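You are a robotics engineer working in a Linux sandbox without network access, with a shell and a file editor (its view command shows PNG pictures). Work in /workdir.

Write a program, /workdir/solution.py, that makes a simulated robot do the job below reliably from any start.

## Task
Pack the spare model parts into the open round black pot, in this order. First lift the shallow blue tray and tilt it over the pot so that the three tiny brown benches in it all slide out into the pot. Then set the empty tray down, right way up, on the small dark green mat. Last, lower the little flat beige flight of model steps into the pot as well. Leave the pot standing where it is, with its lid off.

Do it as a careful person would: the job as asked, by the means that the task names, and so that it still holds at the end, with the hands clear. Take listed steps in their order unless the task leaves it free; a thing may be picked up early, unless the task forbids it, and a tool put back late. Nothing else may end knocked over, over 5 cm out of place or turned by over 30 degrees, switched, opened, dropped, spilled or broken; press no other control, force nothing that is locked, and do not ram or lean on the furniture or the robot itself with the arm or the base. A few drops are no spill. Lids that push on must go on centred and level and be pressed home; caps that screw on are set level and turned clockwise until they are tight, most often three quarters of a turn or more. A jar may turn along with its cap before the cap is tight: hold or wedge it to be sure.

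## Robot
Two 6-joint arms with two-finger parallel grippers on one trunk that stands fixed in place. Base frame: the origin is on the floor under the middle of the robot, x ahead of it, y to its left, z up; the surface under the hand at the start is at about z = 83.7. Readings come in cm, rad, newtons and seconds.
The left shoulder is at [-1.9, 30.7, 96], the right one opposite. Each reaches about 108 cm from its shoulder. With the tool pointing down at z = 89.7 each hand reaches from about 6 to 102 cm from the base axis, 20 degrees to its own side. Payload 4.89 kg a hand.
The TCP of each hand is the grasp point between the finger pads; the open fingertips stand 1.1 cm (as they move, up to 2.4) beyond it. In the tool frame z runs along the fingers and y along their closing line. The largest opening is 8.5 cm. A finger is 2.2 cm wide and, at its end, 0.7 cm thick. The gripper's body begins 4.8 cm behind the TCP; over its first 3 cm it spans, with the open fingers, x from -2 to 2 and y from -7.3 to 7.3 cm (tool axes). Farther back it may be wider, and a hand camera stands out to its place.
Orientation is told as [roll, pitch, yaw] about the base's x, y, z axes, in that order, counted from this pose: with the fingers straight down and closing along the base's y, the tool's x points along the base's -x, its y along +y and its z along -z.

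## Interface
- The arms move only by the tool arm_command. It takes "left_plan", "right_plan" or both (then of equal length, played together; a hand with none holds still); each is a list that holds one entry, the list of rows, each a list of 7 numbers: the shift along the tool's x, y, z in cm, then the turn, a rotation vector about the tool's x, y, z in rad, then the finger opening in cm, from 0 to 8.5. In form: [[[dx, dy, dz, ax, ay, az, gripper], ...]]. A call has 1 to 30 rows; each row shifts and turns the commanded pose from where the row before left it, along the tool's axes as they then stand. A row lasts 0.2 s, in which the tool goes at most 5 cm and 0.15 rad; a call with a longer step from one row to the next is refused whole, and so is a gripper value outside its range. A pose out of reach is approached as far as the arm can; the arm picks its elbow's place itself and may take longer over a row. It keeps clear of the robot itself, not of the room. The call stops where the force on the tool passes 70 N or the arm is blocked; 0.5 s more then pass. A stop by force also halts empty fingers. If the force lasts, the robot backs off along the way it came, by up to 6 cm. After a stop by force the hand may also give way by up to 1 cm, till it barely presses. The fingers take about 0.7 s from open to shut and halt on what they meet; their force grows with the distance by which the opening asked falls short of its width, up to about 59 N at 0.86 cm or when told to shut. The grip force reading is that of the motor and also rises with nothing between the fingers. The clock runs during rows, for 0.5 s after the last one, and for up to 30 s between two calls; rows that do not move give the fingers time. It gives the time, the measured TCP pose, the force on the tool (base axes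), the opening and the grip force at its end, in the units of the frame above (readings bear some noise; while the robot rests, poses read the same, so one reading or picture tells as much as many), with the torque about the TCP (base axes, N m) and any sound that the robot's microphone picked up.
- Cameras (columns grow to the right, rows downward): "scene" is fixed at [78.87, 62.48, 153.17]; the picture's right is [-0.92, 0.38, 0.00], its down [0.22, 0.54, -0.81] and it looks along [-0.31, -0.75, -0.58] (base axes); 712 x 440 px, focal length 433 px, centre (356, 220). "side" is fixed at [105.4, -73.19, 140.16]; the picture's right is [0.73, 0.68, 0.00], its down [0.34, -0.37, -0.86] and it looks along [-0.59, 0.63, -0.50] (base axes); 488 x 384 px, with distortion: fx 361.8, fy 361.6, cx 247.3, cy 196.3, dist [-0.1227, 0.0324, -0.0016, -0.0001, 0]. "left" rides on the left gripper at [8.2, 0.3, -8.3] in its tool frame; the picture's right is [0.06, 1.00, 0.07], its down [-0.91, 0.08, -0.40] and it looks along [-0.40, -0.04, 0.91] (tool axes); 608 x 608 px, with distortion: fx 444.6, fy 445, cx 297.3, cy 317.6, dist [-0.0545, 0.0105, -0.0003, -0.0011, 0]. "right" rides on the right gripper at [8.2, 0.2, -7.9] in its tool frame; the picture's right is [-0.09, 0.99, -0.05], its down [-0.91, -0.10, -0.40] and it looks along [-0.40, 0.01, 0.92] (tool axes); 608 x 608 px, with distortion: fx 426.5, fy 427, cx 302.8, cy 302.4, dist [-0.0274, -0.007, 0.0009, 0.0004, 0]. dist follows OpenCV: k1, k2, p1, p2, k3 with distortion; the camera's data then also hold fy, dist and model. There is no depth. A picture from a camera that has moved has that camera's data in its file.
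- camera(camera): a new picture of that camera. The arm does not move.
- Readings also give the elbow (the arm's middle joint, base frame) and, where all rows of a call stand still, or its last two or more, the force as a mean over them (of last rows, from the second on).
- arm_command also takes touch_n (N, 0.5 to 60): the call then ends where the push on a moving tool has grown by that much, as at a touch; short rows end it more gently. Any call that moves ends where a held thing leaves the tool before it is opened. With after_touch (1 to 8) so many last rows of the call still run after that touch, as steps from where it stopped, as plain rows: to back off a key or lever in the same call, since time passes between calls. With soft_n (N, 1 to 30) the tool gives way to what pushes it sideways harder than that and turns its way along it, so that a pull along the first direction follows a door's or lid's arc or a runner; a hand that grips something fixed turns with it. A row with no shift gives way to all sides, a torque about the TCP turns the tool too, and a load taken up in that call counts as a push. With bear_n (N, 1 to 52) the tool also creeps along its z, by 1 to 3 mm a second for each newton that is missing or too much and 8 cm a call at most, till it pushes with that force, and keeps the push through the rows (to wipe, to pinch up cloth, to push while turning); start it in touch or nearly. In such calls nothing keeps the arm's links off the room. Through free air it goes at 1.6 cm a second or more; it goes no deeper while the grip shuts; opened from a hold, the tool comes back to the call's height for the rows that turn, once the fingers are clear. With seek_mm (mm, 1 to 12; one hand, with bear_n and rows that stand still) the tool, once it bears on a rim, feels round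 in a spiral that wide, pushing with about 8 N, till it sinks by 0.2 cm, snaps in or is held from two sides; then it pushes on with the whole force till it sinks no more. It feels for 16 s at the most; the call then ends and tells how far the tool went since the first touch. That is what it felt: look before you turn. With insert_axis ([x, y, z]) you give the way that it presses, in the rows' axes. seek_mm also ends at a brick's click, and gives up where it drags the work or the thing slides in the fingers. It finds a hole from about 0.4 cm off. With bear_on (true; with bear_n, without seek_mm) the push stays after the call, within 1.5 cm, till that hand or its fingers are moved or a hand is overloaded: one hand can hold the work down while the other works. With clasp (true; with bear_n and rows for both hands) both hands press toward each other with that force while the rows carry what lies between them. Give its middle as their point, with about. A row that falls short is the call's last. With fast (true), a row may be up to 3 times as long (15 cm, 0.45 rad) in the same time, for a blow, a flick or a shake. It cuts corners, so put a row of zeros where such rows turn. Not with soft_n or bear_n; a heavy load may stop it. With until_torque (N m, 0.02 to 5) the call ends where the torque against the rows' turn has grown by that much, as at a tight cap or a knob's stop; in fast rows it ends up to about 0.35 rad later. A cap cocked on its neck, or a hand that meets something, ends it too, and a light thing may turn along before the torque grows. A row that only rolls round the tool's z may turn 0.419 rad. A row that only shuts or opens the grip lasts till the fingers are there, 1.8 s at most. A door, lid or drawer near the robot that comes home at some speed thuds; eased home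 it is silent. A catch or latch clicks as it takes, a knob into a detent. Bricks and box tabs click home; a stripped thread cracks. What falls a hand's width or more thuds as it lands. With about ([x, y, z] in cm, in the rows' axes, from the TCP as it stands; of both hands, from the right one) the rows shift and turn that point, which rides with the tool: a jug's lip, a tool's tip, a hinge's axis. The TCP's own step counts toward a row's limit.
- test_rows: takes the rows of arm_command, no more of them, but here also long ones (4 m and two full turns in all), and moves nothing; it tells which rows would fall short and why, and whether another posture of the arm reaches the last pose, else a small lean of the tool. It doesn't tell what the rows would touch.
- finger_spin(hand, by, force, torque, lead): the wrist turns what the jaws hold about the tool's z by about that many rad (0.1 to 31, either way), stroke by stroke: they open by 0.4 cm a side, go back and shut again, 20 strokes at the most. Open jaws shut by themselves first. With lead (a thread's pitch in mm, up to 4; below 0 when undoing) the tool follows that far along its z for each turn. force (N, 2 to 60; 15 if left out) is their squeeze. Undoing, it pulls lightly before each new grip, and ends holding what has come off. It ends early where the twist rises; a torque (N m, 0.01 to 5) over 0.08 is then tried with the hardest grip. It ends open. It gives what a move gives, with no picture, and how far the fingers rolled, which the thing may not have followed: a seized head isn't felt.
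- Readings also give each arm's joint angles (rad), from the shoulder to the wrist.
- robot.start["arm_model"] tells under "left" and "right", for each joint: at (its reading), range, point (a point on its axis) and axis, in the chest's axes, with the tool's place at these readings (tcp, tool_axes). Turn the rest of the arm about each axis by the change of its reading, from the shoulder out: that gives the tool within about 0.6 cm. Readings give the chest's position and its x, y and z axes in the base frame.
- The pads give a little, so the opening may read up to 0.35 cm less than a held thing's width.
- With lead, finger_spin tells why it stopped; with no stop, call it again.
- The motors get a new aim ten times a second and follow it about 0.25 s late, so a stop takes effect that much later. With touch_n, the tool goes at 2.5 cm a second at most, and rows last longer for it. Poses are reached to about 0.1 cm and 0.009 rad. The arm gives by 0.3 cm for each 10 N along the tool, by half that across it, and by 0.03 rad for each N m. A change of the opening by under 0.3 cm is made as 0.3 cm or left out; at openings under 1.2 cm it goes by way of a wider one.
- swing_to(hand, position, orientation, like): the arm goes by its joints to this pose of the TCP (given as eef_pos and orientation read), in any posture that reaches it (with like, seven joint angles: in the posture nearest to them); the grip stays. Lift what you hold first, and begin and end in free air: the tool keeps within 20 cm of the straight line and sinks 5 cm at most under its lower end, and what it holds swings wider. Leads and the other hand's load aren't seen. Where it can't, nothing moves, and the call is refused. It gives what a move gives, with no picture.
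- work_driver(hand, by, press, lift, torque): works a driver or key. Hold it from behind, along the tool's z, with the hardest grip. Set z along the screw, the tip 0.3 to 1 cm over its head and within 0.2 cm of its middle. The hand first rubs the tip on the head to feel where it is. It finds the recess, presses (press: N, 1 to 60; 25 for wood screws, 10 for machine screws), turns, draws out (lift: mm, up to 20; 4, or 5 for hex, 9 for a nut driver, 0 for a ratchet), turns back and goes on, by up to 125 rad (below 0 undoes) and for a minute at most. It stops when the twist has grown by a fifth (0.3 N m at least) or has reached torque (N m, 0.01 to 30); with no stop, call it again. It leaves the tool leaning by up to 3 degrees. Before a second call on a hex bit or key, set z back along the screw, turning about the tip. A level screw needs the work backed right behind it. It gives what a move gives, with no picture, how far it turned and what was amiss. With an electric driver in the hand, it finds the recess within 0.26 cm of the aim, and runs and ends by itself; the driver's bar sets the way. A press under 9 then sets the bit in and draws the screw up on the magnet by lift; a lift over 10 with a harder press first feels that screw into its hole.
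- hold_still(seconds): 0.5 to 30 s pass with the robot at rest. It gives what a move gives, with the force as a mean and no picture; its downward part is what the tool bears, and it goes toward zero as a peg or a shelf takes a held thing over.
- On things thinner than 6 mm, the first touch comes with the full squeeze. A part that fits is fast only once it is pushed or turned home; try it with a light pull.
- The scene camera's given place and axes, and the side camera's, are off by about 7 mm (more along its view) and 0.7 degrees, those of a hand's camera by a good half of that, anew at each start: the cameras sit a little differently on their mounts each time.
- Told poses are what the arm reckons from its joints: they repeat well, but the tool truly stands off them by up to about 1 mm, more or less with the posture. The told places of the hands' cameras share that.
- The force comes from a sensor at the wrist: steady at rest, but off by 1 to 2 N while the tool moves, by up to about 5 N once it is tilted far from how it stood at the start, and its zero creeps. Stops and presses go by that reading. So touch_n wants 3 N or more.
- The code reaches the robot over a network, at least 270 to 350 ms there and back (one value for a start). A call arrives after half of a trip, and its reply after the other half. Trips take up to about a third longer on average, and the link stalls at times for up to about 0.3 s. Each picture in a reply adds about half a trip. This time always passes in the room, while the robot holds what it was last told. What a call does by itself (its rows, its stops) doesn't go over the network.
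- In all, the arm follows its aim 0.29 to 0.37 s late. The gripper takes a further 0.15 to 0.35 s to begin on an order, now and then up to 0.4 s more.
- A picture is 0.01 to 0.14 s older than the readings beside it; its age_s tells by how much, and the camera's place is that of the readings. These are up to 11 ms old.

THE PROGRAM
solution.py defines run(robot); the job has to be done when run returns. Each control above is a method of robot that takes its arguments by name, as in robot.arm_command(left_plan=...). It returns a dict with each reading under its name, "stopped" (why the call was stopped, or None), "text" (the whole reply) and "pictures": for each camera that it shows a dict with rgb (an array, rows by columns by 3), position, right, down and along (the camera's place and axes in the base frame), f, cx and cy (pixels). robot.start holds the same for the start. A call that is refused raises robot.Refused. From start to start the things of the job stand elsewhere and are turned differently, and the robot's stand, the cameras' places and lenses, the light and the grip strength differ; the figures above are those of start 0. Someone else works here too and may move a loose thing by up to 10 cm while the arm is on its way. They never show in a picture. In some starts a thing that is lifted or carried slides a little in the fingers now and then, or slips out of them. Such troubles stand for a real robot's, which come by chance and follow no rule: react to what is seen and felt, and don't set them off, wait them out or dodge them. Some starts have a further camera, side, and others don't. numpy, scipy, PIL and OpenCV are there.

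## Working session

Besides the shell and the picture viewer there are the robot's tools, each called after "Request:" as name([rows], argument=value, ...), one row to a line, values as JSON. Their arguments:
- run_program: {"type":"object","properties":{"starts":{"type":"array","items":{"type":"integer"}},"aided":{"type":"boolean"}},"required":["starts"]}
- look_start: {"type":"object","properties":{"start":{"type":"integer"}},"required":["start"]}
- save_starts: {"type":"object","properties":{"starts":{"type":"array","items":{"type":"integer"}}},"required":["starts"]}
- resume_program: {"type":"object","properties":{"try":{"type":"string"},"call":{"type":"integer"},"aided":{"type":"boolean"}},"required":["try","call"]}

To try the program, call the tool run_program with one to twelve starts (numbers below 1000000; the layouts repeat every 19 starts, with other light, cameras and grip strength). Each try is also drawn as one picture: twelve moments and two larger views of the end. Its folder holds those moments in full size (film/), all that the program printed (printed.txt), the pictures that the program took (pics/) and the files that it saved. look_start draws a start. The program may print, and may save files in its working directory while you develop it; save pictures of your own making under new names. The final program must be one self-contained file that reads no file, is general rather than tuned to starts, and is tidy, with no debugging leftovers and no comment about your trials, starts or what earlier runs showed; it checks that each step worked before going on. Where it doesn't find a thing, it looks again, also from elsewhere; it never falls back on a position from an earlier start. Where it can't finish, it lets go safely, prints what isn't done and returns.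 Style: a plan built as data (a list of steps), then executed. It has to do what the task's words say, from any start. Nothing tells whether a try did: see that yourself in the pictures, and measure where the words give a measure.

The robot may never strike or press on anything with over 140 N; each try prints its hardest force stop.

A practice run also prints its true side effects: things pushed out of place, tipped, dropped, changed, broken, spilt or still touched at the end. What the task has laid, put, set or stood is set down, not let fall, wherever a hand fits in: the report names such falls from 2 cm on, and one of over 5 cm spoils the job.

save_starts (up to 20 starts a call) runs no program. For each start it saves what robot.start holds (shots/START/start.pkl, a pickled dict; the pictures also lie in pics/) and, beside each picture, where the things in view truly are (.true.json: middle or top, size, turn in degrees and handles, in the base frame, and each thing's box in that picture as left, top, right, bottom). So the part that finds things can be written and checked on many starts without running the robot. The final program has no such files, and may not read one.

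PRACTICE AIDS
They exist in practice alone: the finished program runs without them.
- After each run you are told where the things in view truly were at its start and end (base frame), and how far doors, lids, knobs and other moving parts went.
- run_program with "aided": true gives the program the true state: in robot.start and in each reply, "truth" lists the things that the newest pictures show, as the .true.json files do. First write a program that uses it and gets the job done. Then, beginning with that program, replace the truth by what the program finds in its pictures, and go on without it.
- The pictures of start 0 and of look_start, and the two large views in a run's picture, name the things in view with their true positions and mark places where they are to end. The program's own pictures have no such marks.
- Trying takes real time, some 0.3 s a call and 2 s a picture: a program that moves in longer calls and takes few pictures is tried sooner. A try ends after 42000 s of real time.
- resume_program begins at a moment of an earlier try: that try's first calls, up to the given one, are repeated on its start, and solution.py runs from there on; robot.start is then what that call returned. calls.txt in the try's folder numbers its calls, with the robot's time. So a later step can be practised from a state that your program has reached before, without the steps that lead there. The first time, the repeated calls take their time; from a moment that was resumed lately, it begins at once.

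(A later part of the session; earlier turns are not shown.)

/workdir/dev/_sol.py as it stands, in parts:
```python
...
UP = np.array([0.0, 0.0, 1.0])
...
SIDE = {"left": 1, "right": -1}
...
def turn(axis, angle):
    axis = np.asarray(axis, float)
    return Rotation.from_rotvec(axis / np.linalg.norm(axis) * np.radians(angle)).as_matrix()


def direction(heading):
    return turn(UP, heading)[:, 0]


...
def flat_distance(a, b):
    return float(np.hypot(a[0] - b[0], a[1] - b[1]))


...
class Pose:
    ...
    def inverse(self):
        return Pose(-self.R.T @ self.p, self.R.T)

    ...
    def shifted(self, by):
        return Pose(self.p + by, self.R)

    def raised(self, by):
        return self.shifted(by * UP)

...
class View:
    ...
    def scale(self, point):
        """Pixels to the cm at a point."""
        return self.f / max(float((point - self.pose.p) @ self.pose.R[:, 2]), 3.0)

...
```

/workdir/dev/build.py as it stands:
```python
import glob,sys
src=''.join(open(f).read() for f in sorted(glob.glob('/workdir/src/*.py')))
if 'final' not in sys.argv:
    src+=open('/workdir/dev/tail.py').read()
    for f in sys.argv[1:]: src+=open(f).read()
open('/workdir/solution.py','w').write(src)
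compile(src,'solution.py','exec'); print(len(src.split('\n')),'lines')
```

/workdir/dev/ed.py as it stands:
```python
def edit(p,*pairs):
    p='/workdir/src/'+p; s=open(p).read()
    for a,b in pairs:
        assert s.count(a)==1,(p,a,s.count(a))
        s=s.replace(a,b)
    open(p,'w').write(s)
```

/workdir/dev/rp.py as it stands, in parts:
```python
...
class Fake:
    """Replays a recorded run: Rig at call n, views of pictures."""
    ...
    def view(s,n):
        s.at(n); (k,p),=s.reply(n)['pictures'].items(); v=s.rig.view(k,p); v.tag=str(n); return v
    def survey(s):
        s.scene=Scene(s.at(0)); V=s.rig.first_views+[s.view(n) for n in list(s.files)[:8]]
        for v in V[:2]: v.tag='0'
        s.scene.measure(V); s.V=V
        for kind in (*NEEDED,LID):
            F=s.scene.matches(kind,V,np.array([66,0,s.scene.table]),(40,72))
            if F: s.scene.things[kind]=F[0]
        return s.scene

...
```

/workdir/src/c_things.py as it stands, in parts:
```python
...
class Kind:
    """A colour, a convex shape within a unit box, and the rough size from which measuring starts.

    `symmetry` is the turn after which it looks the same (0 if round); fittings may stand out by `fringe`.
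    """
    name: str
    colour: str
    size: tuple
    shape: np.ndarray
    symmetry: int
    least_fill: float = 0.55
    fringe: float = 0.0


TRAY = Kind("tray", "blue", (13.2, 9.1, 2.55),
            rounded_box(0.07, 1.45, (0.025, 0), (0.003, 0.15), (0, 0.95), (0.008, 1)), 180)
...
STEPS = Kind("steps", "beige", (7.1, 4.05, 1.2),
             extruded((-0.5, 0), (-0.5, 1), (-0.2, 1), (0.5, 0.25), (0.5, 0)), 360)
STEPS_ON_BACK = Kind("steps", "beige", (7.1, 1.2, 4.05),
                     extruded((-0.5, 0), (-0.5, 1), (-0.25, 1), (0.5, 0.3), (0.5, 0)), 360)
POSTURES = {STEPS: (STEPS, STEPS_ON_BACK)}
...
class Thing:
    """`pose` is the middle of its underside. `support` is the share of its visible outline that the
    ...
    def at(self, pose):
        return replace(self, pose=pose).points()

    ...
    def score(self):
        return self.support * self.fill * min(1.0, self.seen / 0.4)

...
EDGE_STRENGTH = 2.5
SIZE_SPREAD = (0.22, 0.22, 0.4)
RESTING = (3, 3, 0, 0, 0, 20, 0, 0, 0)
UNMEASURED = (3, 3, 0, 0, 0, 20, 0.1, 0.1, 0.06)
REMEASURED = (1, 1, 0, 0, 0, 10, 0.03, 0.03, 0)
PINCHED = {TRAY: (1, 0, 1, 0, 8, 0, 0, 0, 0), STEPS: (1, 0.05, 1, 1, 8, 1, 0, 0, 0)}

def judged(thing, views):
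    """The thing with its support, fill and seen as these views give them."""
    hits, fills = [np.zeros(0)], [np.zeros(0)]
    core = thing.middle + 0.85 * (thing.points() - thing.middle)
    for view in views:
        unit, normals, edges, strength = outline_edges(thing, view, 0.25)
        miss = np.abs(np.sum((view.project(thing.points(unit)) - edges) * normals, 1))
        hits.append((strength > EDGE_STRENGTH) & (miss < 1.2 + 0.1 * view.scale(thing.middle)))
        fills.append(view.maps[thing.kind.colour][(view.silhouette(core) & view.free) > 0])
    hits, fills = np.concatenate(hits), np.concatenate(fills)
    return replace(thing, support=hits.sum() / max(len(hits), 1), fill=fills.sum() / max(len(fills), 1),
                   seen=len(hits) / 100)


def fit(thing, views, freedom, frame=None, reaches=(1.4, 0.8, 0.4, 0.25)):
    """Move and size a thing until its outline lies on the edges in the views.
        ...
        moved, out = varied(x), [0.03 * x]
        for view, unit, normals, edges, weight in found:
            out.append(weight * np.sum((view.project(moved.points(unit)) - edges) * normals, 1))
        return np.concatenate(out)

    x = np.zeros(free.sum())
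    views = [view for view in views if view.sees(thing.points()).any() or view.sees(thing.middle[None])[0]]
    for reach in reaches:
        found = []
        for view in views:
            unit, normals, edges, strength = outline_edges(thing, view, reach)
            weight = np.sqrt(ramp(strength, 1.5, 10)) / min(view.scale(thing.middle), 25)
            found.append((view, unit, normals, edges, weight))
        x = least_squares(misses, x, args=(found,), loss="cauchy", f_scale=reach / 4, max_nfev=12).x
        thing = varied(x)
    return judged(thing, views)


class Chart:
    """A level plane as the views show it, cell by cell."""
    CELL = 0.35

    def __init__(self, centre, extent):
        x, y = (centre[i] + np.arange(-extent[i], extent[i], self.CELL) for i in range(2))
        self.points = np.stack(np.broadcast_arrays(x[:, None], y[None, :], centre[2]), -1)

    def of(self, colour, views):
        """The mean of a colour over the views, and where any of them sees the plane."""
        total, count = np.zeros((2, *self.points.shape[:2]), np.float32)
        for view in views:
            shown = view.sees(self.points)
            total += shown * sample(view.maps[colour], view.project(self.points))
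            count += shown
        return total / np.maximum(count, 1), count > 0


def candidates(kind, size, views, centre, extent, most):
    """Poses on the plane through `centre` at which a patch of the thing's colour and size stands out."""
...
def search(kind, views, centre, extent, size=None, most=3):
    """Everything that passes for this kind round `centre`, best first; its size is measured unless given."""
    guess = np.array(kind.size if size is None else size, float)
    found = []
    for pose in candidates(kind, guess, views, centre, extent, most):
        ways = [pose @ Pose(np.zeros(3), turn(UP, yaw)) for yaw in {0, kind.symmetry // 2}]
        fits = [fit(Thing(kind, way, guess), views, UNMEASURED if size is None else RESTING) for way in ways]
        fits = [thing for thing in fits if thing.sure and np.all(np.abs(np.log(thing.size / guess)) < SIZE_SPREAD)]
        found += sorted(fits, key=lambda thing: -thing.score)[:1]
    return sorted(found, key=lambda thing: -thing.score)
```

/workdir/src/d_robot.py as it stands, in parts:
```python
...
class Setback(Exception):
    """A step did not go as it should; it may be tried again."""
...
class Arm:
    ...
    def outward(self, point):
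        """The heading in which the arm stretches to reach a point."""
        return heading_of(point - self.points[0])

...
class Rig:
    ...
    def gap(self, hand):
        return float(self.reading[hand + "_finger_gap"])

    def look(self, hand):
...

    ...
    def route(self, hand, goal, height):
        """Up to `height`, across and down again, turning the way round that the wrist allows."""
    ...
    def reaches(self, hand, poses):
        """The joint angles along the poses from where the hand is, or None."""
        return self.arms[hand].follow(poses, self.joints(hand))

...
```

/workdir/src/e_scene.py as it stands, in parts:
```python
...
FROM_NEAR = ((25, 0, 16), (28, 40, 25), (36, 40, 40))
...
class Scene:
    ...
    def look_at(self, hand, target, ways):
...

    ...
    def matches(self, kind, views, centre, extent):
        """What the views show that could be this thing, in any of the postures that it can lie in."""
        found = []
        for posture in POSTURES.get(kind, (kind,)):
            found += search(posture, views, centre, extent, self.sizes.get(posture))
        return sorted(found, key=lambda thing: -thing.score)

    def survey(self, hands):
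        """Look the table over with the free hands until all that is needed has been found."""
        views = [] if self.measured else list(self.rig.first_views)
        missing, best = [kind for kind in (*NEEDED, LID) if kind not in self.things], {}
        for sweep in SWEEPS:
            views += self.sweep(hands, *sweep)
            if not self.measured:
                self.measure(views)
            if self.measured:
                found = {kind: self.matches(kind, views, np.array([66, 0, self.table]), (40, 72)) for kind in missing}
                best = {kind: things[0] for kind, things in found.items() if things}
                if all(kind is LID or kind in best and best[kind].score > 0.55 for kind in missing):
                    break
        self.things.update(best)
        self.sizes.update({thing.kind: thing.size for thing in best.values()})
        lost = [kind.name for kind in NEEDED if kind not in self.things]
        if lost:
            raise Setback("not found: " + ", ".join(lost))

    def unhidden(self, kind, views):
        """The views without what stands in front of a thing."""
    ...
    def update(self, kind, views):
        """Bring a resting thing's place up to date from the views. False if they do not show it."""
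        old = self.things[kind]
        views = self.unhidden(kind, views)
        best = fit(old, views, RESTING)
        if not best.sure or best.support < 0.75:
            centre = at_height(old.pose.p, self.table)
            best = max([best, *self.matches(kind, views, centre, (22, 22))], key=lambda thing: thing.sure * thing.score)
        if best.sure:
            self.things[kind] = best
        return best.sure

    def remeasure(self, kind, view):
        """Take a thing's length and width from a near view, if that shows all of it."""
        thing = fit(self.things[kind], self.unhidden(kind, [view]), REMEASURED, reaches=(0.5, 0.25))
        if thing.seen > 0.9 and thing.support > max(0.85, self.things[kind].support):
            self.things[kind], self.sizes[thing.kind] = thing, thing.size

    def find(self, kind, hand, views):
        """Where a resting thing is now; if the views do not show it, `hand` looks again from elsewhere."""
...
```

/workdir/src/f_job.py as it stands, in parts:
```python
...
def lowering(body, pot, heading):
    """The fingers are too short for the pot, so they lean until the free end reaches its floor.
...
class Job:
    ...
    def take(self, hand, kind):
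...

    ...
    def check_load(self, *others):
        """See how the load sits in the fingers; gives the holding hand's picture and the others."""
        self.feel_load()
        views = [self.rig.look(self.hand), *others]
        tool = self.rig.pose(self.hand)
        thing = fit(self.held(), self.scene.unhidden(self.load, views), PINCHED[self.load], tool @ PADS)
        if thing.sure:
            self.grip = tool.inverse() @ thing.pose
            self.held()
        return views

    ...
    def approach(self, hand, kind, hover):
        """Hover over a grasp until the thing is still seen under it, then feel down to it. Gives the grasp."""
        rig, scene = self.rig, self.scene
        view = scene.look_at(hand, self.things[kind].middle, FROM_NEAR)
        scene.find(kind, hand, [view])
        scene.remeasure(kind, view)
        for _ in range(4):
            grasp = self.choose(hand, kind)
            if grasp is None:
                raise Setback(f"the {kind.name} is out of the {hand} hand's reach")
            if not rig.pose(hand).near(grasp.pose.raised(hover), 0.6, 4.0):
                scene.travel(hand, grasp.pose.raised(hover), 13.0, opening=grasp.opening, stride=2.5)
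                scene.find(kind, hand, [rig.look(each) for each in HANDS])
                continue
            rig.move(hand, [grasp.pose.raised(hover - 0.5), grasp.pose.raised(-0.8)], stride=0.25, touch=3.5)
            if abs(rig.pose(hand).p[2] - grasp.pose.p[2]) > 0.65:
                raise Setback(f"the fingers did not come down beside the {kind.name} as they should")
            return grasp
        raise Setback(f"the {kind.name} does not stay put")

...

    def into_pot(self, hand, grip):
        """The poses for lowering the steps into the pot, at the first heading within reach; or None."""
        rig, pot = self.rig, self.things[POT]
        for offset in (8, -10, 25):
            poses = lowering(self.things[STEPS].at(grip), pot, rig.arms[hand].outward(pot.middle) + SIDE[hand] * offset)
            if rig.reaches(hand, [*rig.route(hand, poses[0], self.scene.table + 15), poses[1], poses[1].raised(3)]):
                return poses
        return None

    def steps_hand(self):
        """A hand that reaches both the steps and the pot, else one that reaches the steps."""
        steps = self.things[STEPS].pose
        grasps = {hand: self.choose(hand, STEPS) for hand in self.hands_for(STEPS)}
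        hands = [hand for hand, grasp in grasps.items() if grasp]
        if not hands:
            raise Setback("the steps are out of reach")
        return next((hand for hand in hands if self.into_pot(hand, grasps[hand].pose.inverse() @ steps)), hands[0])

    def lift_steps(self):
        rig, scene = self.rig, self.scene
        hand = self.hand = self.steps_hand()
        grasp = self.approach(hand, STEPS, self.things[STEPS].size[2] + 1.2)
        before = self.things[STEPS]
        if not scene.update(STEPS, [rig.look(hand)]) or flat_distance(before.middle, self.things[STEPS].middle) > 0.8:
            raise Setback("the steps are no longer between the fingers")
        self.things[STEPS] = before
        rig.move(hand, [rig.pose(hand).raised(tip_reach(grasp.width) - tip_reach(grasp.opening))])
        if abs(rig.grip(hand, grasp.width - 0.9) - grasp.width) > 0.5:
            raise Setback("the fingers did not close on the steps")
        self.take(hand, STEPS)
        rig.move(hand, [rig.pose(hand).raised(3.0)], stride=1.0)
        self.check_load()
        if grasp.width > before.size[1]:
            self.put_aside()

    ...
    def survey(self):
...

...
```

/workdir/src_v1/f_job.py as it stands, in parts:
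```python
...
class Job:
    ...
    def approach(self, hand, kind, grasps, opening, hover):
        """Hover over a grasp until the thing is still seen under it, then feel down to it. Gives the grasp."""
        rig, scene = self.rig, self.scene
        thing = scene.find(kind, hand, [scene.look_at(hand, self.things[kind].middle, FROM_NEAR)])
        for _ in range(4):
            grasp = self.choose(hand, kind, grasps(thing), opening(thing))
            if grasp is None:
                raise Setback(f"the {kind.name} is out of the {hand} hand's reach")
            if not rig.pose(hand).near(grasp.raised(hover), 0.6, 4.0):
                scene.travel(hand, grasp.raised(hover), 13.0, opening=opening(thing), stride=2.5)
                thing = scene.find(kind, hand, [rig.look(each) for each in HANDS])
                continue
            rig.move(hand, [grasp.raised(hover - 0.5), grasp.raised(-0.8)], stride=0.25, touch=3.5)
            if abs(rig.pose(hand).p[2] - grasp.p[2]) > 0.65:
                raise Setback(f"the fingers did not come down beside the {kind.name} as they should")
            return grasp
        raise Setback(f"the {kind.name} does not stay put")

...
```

Request:
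run_program(starts=[28])

```text
start 28: the program ran to its end; ended at 450 s after 243 calls; force stops 0; side effects: none; picture: runs/015_start28/film.png
truly, at the start (base frame, cm): parts tray middle [55.1, 0.8, 87.8], turned -90.0 degrees; airbrush cleaning pot middle [66.4, -29.5, 90.1], turned -93.0 degrees; model waiting bench middle [53.6, 0.8, 87.5], turned -90.0 degrees; model waiting bench middle [56.6, 0.8, 87.5], turned -90.0 degrees; model waiting bench middle [55.1, 0.8, 87.5], turned -90.0 degrees; small craft mat middle [77.2, -7.0, 86.8], turned -90.0 degrees; model entrance steps middle [66.9, 15.0, 87.1], turned -120.0 degrees
truly, at the end (base frame, cm): parts tray middle [76.9, -7.4, 88.3], turned -90.0 degrees; airbrush cleaning pot middle [66.6, -29.5, 90.1], turned -94.0 degrees; model waiting bench middle [69.2, -33.5, 87.2], turned 20.0 degrees; model waiting bench middle [69.2, -28.6, 87.2], turned 36.0 degrees; model waiting bench middle [68.6, -26.0, 87.2], turned -26.0 degrees; small craft mat middle [77.2, -7.0, 86.8], turned -90.0 degrees; model entrance steps middle [68.2, -30.2, 88.2], turned -173.0 degrees; cleaning pot lid middle [57.6, -43.7, 91.2], turned -90.0 degrees
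truly, parts that move: magnifier turns from -5 (shut) to 95 (open) degrees: -0.2 at the start, -0.3 to -0.2 on the way, -0.3 at the end; magnifier wing nut turns from -180 (shut) to 90 (open) degrees: -0 at the start, -0 to -0 on the way, -0 at the end; spare-clamp wing nut turns from -180 (shut) to 90 (open) degrees: 0 at the start, 0 to 0 on the way, 0 at the end; spare clamp pin turns from -50 (shut) to 50 (open) degrees: -0 at the start, -0 to -0 on the way, -0 at the end; stand cross bar turns from -60 (shut) to 60 (open) degrees: 0 at the start, 0 to 0 on the way, 0 at the end; clip arm turns from -60 (shut) to 60 (open) degrees: -0 at the start, -0 to -0 on the way, -0 at the end; clip wing nut turns from -180 (shut) to 90 (open) degrees: 0 at the start, 0 to 0 on the way, 0 at the end; crocodile clip turns from 0 (shut) to 26 (open) degrees: -0.1 at the start, -0.1 to -0.1 on the way, -0.1 at the end
lower the steps into the pot: the pot is out of this arm's reach
lower the steps into the pot: the pot is out of this arm's reach
lower the steps into the pot: the pot is out of this arm's reach
lower the steps into the pot: the pot is out of this arm's reach
lower the steps into the pot: the pot is out of this arm's reach
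lower the steps into the pot: the pot is out of this arm's reach
lift the steps: the fingers did not come down beside the steps as they should
done
```

```bash
cd /workdir && sed -n '/== lift the steps/,$p' runs/015_start28/log.txt | grep -v " pic " | cut -c1-150 > /tmp/l.txt; head -42 /tmp/l.txt; echo ...; grep -B12 "did not come down" /tmp/l.txt; echo ...; tail -32 /tmp/l.txt
```

```text
== lift the steps
   [64] t122 left 10 [ 67.68  15.62 102.54] [ 0.  3. -0.] F [ 0.   0.1 -0.4] gap 8.53  
 update True steps p[66.92 15.08 87.06] yaw 59.8 tilt 0.0 size[7.38 4.05 1.25] sup 1.00 fill 1.00 seen 1.00
   [66] t127 left 17 [68.23 17.21 90.82] [ 0.  0. 60.] F [0.  0.4 0.7] gap 5.44  
 update True steps p[66.77 15.19 87.06] yaw 59.5 tilt 0.0 size[7.38 4.05 1.25] sup 0.64 fill 1.00 seen 1.78
   [69] t132 left 14 [68.1  17.37 88.53] [-0. -0. 59.] F [-0.1  0.3  1.1] gap 5.44 eft hand): the force on the tool changed b 
 update True steps p[66.97 15.06 87.06] yaw 59.8 tilt 0.0 size[7.38 4.05 1.25] sup 0.76 fill 1.00 seen 0.72
   [71] t134 left 1 [68.11 17.39 88.73] [-0. -0. 59.] F [ 0.3 -0.1 -0.3] gap 5.44  
   [72] t136 left 2 [68.11 17.39 88.74] [-0. -0. 59.] F [0.2 0.3 0.3] gap 4.28  
   [73] t137 left 3 [68.08 17.39 91.72] [-0. -0. 59.] F [ 0.3  0.2 -0.7] gap 4.28  
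 held moved [-0.01 -0.12  0.42] 4.6deg steps p[66.73 15.07 90.46] yaw 60.6 tilt 4.5 size[7.38 4.05 1.25] sup 1.00 fill 1.00 seen 0.65
== lower the steps into the pot
   [75] t144 left 25 [55.26  0.84 98.73] [ -0.   0. -40.] F [ 0.4  0.8 -0.3] gap 4.28  
   [77] t147 right 10 [ 62.61 -46.4  124.53] [ -0. -22.  70.] F [ 0.3  1.  -0.2] gap 8.53  
 held moved [ 0.01  0.01 -0.07] 0.7deg steps p[53.19  2.55 97.43] yaw -38.3 tilt 5.2 size[7.38 4.05 1.25] sup 1.00 fill 0.99 seen 0.65
 update True pot p[ 68.47 -29.67  89.91] yaw 0.0 tilt 0.0 size[11.6  11.6   6.96] sup 0.88 fill 0.93 seen 1.00
   [80] t153 left 19 [ 68.99 -30.4  101.4 ] [ -0. -33. -41.] F [0.3 0.3 2.9] gap 4.28  
 held moved [ 0.08 -0.08 -0.1 ] 8.8deg steps p[ 67.9  -29.47  98.73] yaw -38.8 tilt 33.3 size[7.38 4.05 1.25] sup 0.95 fill 1.00 seen 0.92
 update True pot p[ 68.52 -29.71  89.91] yaw 0.0 tilt 0.0 size[11.6  11.6   6.96] sup 0.64 fill 0.71 seen 1.46
   [83] t159 left 18 [ 57.91   1.15 101.85] [-10.  -1.  -0.] F [-0.3 -0.5 -0.3] gap 4.28  
   [84] t162 left 9 [57.77  1.09 90.94] [-10.  -1.   0.] F [-0.4 -0.1  0.3] gap 4.28  
   [85] t165 left 17 [57.81  1.11 89.17] [-10.  -1.   0.] F [0.1 0.  0.7] gap 4.28 eft hand): the force on the tool changed b 
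   [86] t167 left 2 [57.8   1.12 89.17] [-10.  -1.   0.] F [-0.1  0.3  0.4] gap 5.64  
   [87] t170 left 11 [ 51.76   1.2  103.48] [-10.  -1.   0.] F [ 0.1  0.5 -0.2] gap 5.64  
PRINT lower the steps into the pot: the pot is out of this arm's reach
   [88] t172 left 2 [ 51.78   1.22 103.45] [-11.  -1.   0.] F [ 0.3 -0.2 -0.1] gap 6.15  
   [89] t173 left 1 [ 51.78   1.22 103.45] [-11.  -1.   0.] F [-0.1 -0.1 -0.1] gap 6.15  
== lift the steps
   [91] t176 left 6 [ 55.75   1.29 102.51] [0. 3. 0.] F [-0.3  0.   0.2] gap 8.53  
 update True steps p[55.3   0.7  87.06] yaw -177.7 tilt 0.0 size[7.38 4.05 1.25] sup 0.75 fill 1.00 seen 1.00
   [93] t180 left 9 [57.6   0.74 90.82] [-0.  0.  1.] F [0.1 0.  0.5] gap 5.64  
 update True steps p[55.08  0.65 87.07] yaw -179.0 tilt 0.0 size[7.13 4.26 1.27] sup 0.81 fill 1.00 seen 1.56
   [96] t185 left 14 [57.47  0.68 88.48] [-0.  0.  1.] F [0.1 0.1 1.2] gap 5.64 eft hand): the force on the tool changed b 
 update True steps p[55.11  0.61 87.07] yaw -179.1 tilt 0.0 size[7.13 4.26 1.27] sup 0.85 fill 1.00 seen 0.82
   [98] t186 left 1 [57.47  0.68 88.66] [-0.  0.  1.] F [ 0.2  0.4 -0.4] gap 5.64  
   [99] t188 left 2 [57.46  0.68 88.71] [-0.  0.  1.] F [0.3 0.  0.9] gap 4.25  
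   [100] t190 left 3 [57.44  0.67 91.76] [-0.  0.  1.] F [ 0.4  0.5 -0.8] gap 4.25  
 held moved [0.   0.04 0.05] 26.8deg steps p[55.07  0.68 90.17] yaw 179.3 tilt 26.6 size[7.13 4.26 1.27] sup 1.00 fill 1.00 seen 0.64
== lower the steps into the pot
 held moved [ 0.07 -0.09 -0.3 ] 14.1deg steps p[55.14  0.59 89.87] yaw 179.3 tilt 12.7 size[7.13 4.26 1.27] sup 0.92 fill 1.00 seen 1.05
 update True pot p[ 68.46 -29.67  89.91] yaw 0.0 tilt 0.0 size[11.6  11.6   6.96] sup 0.90 fill 0.92 seen 1.00
   [104] t195 left 9 [57.61  0.52 99.64] [12.  3.  0.] F [ 0.6  0.1 -0.9] gap 4.25  
...
   [192] t346 left 11 [ 51.71   0.55 103.38] [12.  4.  0.] F [ 0.7 -0.2 -0.9] gap 5.64  
PRINT lower the steps into the pot: the pot is out of this arm's reach
   [193] t348 left 2 [ 51.68   0.46 103.4 ] [12.  4.  0.] F [ 0.5  0.1 -0.3] gap 6.15  
   [194] t349 left 1 [ 51.68   0.46 103.4 ] [12.  4.  0.] F [ 0.2  0.1 -0.7] gap 6.15  
== lift the steps
   [196] t352 left 6 [ 55.74   1.35 102.5 ] [0. 3. 0.] F [-0.4 -0.3  0. ] gap 8.53  
 update True steps p[55.17  1.15 87.07] yaw 179.5 tilt 0.0 size[7.13 4.26 1.27] sup 0.91 fill 1.00 seen 1.00
   [198] t356 left 9 [57.59  1.15 90.86] [ 0.  0. -1.] F [ 0.1 -0.1  0.4] gap 5.64  
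 update True steps p[60.8  -3.71 87.85] yaw -179.8 tilt 0.0 size[7.34 1.25 2.82] sup 0.96 fill 0.99 seen 0.85
   [201] t361 left 12 [63.3  -3.68 91.29] [-0. -0.  1.] F [-0.3 -0.1  0.4] gap 2.65  
 update True steps p[60.82 -3.66 87.85] yaw -179.6 tilt 0.0 size[7.34 1.25 2.82] sup 0.79 fill 0.99 seen 1.41
   [204] t365 left 14 [63.36 -3.63 89.82] [0. 0. 0.] F [0.  0.  1.4] gap 2.65 ft hand): the force on the tool changed by 
PRINT lift the steps: the fingers did not come down beside the steps as they should
...
 held moved [-0.1   0.05  0.05] 28.5deg steps p[60.55 -2.32 90.08] yaw 179.2 tilt 28.4 size[7.13 4.26 1.27] sup 1.00 fill 1.00 seen 0.72
== lower the steps into the pot
   [221] t401 left 18 [ 35.21  -1.2  128.47] [ -0. -39. -40.] F [ 0.6 -0.2  3.7] gap 8.47  
 held moved [ 0.   -0.01 -0.  ] 0.6deg steps p[60.55 -2.34 90.06] yaw 179.0 tilt 28.1 size[7.13 4.26 1.27] sup 0.88 fill 0.99 seen 1.12
 update True pot p[ 68.49 -29.58  89.91] yaw 0.0 tilt 0.0 size[11.6  11.6   6.96] sup 0.94 fill 0.85 seen 1.00
   [224] t408 right 22 [ 69.87 -29.53 101.45] [  0. -17.   3.] F [0.6 0.5 0.1] gap 4.25  
   [226] t412 left 14 [ 62.83 -12.55 124.22] [  0. -21. -70.] F [-0.5 -0.8  1.1] gap 8.47  
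 held moved [0.01 0.02 0.08] 2.2deg steps p[ 67.97 -29.6   99.23] yaw -177.2 tilt 34.8 size[7.13 4.26 1.27] sup 0.99 fill 0.82 seen 1.08
 update True pot p[ 68.57 -29.64  89.91] yaw 0.0 tilt 0.0 size[11.6  11.6   6.96] sup 0.77 fill 0.87 seen 1.43
   [229] t414 right 2 [ 69.77 -29.63  99.77] [ -0. -19.   3.] F [1.  0.2 0.2] gap 4.25  
   [230] t420 right 25 [ 69.88 -29.53  91.8 ] [  0. -19.   3.] F [1.1 0.7 1.2] gap 4.25 ight hand): the force on the tool changed  
   [231] t422 right 12 [ 69.94 -29.55  91.68] [  0. -15.   3.] F [0.6 0.3 0.2] gap 4.25 ght hand): the force on the tool changed b 
   [232] t425 right 4 [ 69.91 -29.53  91.68] [  0. -14.   3.] F [0.3 0.2 0.2] gap 4.76  
   [233] t426 right 5 [ 69.88 -29.53  94.63] [  0. -14.   3.] F [0.6 0.  0.4] gap 4.76  
   [234] t429 right 8 [ 69.83 -29.53 103.47] [  0. -14.   3.] F [0.9 0.1 0.1] gap 4.76  
== check the result
   [235] t434 left 22 [ 39.94  42.02 122.53] [ 0.  0. -0.] F [ 0.4 -0.5  0.1] gap 8.47  
 rest left
   [237] t438 right 6 [ 72.92 -29.89 107.4 ] [ 0. 15. -0.] F [-0.3 -0.5 -0.1] gap 8.53  
 update True pot p[ 68.64 -29.61  89.91] yaw 0.0 tilt 0.0 size[11.6  11.6   6.96] sup 0.90 fill 0.73 seen 1.00
 steps_in True
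   [240] t442 right 10 [ 77.08  -7.68 108.57] [-0.  4.  0.] F [ 0.3 -0.1  0.2] gap 8.53  
 update True tray p[76.97 -7.41 88.2 ] yaw -90.1 tilt 0.0 size[13.78  9.56  2.73] sup 1.00 fill 1.00 seen 1.00
 update True mat p[76.92 -7.44 86.62] yaw -90.4 tilt 0.0 size[23.4  11.5   0.38] sup 0.86 fill 0.80 seen 0.78
 benches_in False
== draw the hands back
   [242] t445 left 6 [ 39.97  42.03 122.43] [ 0.  0. -0.] F [ 0.5 -0.2  0.4] gap 8.47  
 rest left
   [243] t450 right 18 [ 39.95 -41.95 122.47] [0. 0. 0.] F [ 0.  -0.6  0.1] gap 8.53  
 rest right
PRINT done
cpu 13.645261809
```

```bash
cd /workdir/dev && python3 - <<'E'
from ed import edit
edit('c_things.py',
("STEPS: (1, 0.05, 1, 1, 8, 1, 0, 0, 0)}","STEPS: (1, 0, 1, 0, 8, 0, 0, 0, 0)}"),
("PINCHED = {TRAY: (1, 0, 1, 0, 8, 0, 0, 0, 0), STEPS: (1, 0, 1, 0, 8, 0, 0, 0, 0)}","PINCHED = (1, 0, 1, 0, 8, 0, 0, 0, 0)"),
('''        hits.append((strength > EDGE_STRENGTH) & (miss < 1.2 + 0.1 * view.scale(thing.middle)))
''','''        miss /= 1.2 + 0.1 * view.scale(thing.middle)
        hits.append((strength > EDGE_STRENGTH) * (miss < 1) * (1 - 0.1 * miss))
'''),
('''class Chart:
''','''def fit_either_way(thing, views, freedom):
    """Like fit, but a lopsided thing is also tried the other way round."""
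    ways = [thing.pose @ Pose(np.zeros(3), turn(UP, yaw)) for yaw in range(0, max(thing.kind.symmetry, 1), 180)]
    return max((fit(replace(thing, pose=way), views, freedom) for way in ways), key=lambda fitted: fitted.score)


class Chart:
'''),
('''    found = []
    for pose in candidates(kind, guess, views, centre, extent, most):
        ways = [pose @ Pose(np.zeros(3), turn(UP, yaw)) for yaw in {0, kind.symmetry // 2}]
        fits = [fit(Thing(kind, way, guess), views, UNMEASURED if size is None else RESTING) for way in ways]
        fits = [thing for thing in fits if thing.sure and np.all(np.abs(np.log(thing.size / guess)) < SIZE_SPREAD)]
        found += sorted(fits, key=lambda thing: -thing.score)[:1]
    return sorted(found, key=lambda thing: -thing.score)
''','''    fits = [fit_either_way(Thing(kind, pose, guess), views, UNMEASURED if size is None else RESTING)
            for pose in candidates(kind, guess, views, centre, extent, most)]
    return [thing for thing in fits if thing.sure and np.all(np.abs(np.log(thing.size / guess)) < SIZE_SPREAD)]
'''),
("round `centre`, best first; its","round `centre`; its"),
('''    fringe: float = 0.0
''','''    fringe: float = 0.0
    likely: float = 1.0
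'''),
("(0.5, 0.3), (0.5, 0)), 360)","(0.5, 0.3), (0.5, 0)), 360, likely=0.8)"),
("return self.support * self.fill * min","return self.kind.likely * self.support * self.fill * min"),
)
edit('e_scene.py',
('''            found += search(posture, views, centre, extent, self.sizes.get(posture))
''','''            size = np.sort(self.sizes[kind])[np.argsort(np.argsort(posture.size))] if kind in self.sizes else None
            found += search(posture, views, centre, extent, size)
'''),
("{thing.kind: thing.size for thing in best.values()}","{kind: thing.size for kind, thing in best.items()}"),
("best = fit(old, views, RESTING)","best = fit_either_way(old, views, RESTING)"),
('''if that shows all of it."""
        thing = fit(self.things[kind], self.unhidden(kind, [view]), REMEASURED, reaches=(0.5, 0.25))
        if thing.seen > 0.9 and thing.support > max(0.85, self.things[kind].support):
            self.things[kind], self.sizes[thing.kind] = thing, thing.size
''','''if that shows it well."""
        thing = fit_either_way(self.things[kind], self.unhidden(kind, [view]), REMEASURED)
        if thing.seen > 0.6 and thing.support > 0.85 and np.all(np.abs(thing.size - self.things[kind].size) < 0.5):
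            self.things[kind], self.sizes[kind] = thing, thing.size
'''))
edit('f_job.py',
("PINCHED[self.load]","PINCHED"),
('''        before = self.things[STEPS]
        if not scene.update(STEPS, [rig.look(hand)]) or flat_distance(before.middle, self.things[STEPS].middle) > 0.8:
            raise Setback("the steps are no longer between the fingers")
        self.things[STEPS] = before
''','''        before, view = self.things[STEPS], rig.look(hand)
        if not scene.update(STEPS, [view]) or flat_distance(before.middle, self.things[STEPS].middle) > 0.8:
            raise Setback("the steps are no longer between the fingers")
        scene.remeasure(STEPS, view)
'''),
('''        self.take(hand, STEPS)
''','''        scene.update(STEPS, [rig.look(hand)])
        self.take(hand, STEPS)
'''),
('''    def into_pot(self, hand, grip):
''','''    def into_pot(self, hand, grip, spare=0.0):
'''),
('''            if rig.reaches(hand, [*rig.route(hand, poses[0], self.scene.table + 15), poses[1], poses[1].raised(3)]):
''','''            way = [*rig.route(hand, poses[0], self.scene.table + 15), poses[1], poses[1].raised(3)]
            if rig.reaches(hand, [pose.shifted(spare * direction(outward)) for pose in way]):
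'''),
('''        for offset in (8, -10, 25):
            poses = lowering(self.things[STEPS].at(grip), pot, rig.arms[hand].outward(pot.middle) + SIDE[hand] * offset)
''','''        outward = rig.arms[hand].outward(pot.middle)
        for offset in (8, -10, 25):
            poses = lowering(self.things[STEPS].at(grip), pot, outward + SIDE[hand] * offset)
'''),
("at the first heading within reach; or None.","at the first heading with reach to spare; or None."),
("        return next((hand for hand in hands if self.into_pot(hand, grasps[hand].pose.inverse() @ steps)), hands[0])\n",
 "        able = (hand for hand in hands if self.into_pot(hand, grasps[hand].pose.inverse() @ steps, spare=2.0))\n        return next(able, hands[0])\n"),
)
E
cat > t_flip.py <<'E'
from rp import *
import re
for r in sorted(glob.glob('/workdir/runs/01[02345]_*')):
    F=Fake(r); sc=F.survey(); st=sc.things[STEPS]; s='%s survey %.0f %s |'%(r[-11:],st.pose.yaw,st.size)
    L=open(r+'/log.txt').read().split('== lift the steps')[1].split('==')[0]
    N=[int(n) for n in re.findall(r'\[(\d+)\] pic',L)]
    if len(N)!=5: print(s,N); continue
    for k,g in enumerate(([N[0]],N[1:3],[N[3]])):
        V=[F.view(n) for n in g]; sc.update(STEPS,V)
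        if k!=1: sc.remeasure(STEPS,V[0])
        t=sc.things[STEPS]; s+=' %.0f %s %.2f |'%(t.pose.yaw,t.size if k!=1 else '',t.support)
    print(s,F.at(N[4]).gap(V[0].name))
E
python3 t_flip.py
```

```text
/010_start1 survey -5 [6.74 3.92 1.22] | -5 [6.68 3.89 1.21] 1.00 | -5  0.99 | -5 [6.68 3.88 1.21] 0.99 | 3.89
012_start21 survey -113 [6.41 3.67 1.02] | -113 [6.48 3.57 1.01] 1.00 | -113  0.80 | -113 [6.39 3.69 1.02] 0.99 | 3.72
013_start22 survey 96 [7.42 4.23 1.29] | 96 [7.43 4.15 1.28] 1.00 | 97  0.92 | 97 [7.29 4.24 1.28] 0.97 | 4.29
013_start23 survey 28 [7.41 4.27 1.43] | 28 [7.42 4.26 1.43] 0.99 | 27  0.97 | 28 [7.3  4.29 1.42] 0.94 | 4.32
013_start24 survey 146 [7.3  4.13 1.26] | 146 [7.32 4.19 1.27] 0.99 | 146  0.98 | 146 [7.31 4.22 1.27] 0.99 | 4.24
013_start25 survey -27 [7.41 4.31 1.21] | -27 [7.39 4.28 1.21] 0.99 | -27  0.93 | -27 [7.46 4.3  1.21] 0.97 | 4.28
013_start26 survey -33 [7.15 4.12 1.31] | [65, 67, 68, 70, 71, 73, 77]
013_start28 survey 60 [7.37 4.06 1.25] | 60 [7.43 4.17 1.27] 1.00 | 59  0.81 | 60 [7.39 4.3  1.29] 0.99 | 4.28
013_start29 survey 19 [7.51 4.28 1.25] | 19 [7.46 4.31 1.25] 0.99 | 19  0.98 | 19 [7.5  4.33 1.26] 0.99 | 4.33
013_start30 survey -46 [6.38 3.72 1.17] | -46 [6.46 3.68 1.17] 1.00 | -46  0.91 | -46 [6.47 3.76 1.19] 0.96 | 3.74
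014_start28 survey 60 [7.37 4.05 1.26] | 60 [7.08 3.67 0.93] 0.88 | -120  0.61 | -120 [7.08 3.67 0.93] 0.53 | 4.25
015_start28 survey 60 [7.38 4.05 1.25] | 60 [7.43 4.18 1.28] 1.00 | 59  0.80 | 60 [7.4  4.3  1.29] 0.99 | 4.28
```

```bash
cd /workdir/dev && cat > t_x.py <<'E'
from rp import *
F=Fake('/workdir/runs/014_start28'); sc=F.survey(); v=F.view(63)
print(sc.things[STEPS].size); sc.update(STEPS,[v]); t=sc.things[STEPS]; print(t.size,t.support,t.kind.likely)
t=fit(t,[v],REMEASURED); print(t.size,t.support, REMEASURED)
E
python3 t_x.py; grep -n "v\[8\]" -B4 -A3 ../src/c_things.py
```

```text
[7.37 4.05 1.26]
[7.07 3.67 0.93] 0.8802867428865335 1.0
[7.08 3.67 0.93] 0.880346518930467 (1, 1, 0, 0, 0, 10, 0.03, 0.03, 0)
206-        v = np.zeros(9)
207-        v[free] = x * freedom[free]
208-        if not first.kind.symmetry:
209-            v[7] = v[6]
210:        v[8] += (v[6] + v[7]) / 2
211-        change = Pose(v[:3], Rotation.from_rotvec(np.radians(v[3:6])).as_matrix())
212-        return replace(first, pose=frame @ change @ frame.inverse() @ first.pose, size=first.size * np.exp(v[6:]))
213-
```

```bash
cd /workdir/dev && sed -i 's/if F: s.scene.things\[kind\]=F\[0\]/if F: s.scene.things[kind]=F[0]; s.scene.sizes[kind]=F[0].size/' rp.py && python3 - <<'E'
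from ed import edit
edit('f_job.py',
('''        view = scene.look_at(hand, self.things[kind].middle, FROM_NEAR)
        scene.find(kind, hand, [view])
        scene.remeasure(kind, view)
''','''        scene.find(kind, hand, [scene.look_at(hand, self.things[kind].middle, FROM_NEAR)])
'''))
E
cd ..; python3 dev/build.py
```

```text
1557 lines
```

Request:
run_program(starts=[28])

```text
start 28: the program ran to its end; ended at 213 s after 102 calls; force stops 0; side effects: none; picture: runs/016_start28/film.png
truly, at the start (base frame, cm): parts tray middle [55.1, 0.8, 87.8], turned -90.0 degrees; airbrush cleaning pot middle [66.4, -29.5, 90.1], turned -93.0 degrees; model waiting bench middle [53.6, 0.8, 87.5], turned -90.0 degrees; model waiting bench middle [56.6, 0.8, 87.5], turned -90.0 degrees; model waiting bench middle [55.1, 0.8, 87.5], turned -90.0 degrees; small craft mat middle [77.2, -7.0, 86.8], turned -90.0 degrees; model entrance steps middle [66.9, 15.0, 87.1], turned -120.0 degrees
truly, at the end (base frame, cm): parts tray middle [76.9, -7.4, 88.3], turned -90.0 degrees; airbrush cleaning pot middle [66.4, -29.5, 90.1], turned -93.0 degrees; model waiting bench middle [64.6, -30.5, 87.3], turned -59.0 degrees; model waiting bench middle [67.1, -30.9, 87.4], turned -6.0 degrees; model waiting bench middle [69.0, -32.3, 87.2], turned -114.0 degrees; small craft mat middle [77.2, -7.0, 86.8], turned -90.0 degrees; model entrance steps middle [68.1, -29.1, 88.0], turned 0.0 degrees; cleaning pot lid middle [57.6, -43.7, 91.2], turned -90.0 degrees
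truly, parts that move: magnifier turns from -5 (shut) to 95 (open) degrees: -0.2 at the start, -0.3 to -0.2 on the way, -0.3 at the end; magnifier wing nut turns from -180 (shut) to 90 (open) degrees: -0 at the start, -0 to -0 on the way, -0 at the end; spare-clamp wing nut turns from -180 (shut) to 90 (open) degrees: 0 at the start, 0 to 0 on the way, 0 at the end; spare clamp pin turns from -50 (shut) to 50 (open) degrees: -0 at the start, -0 to -0 on the way, -0 at the end; stand cross bar turns from -60 (shut) to 60 (open) degrees: 0 at the start, 0 to 0 on the way, 0 at the end; clip arm turns from -60 (shut) to 60 (open) degrees: -0 at the start, -0 to -0 on the way, -0 at the end; clip wing nut turns from -180 (shut) to 90 (open) degrees: 0 at the start, 0 to 0 on the way, 0 at the end; crocodile clip turns from 0 (shut) to 26 (open) degrees: -0.1 at the start, -0.1 to -0.1 on the way, -0.1 at the end
done
```

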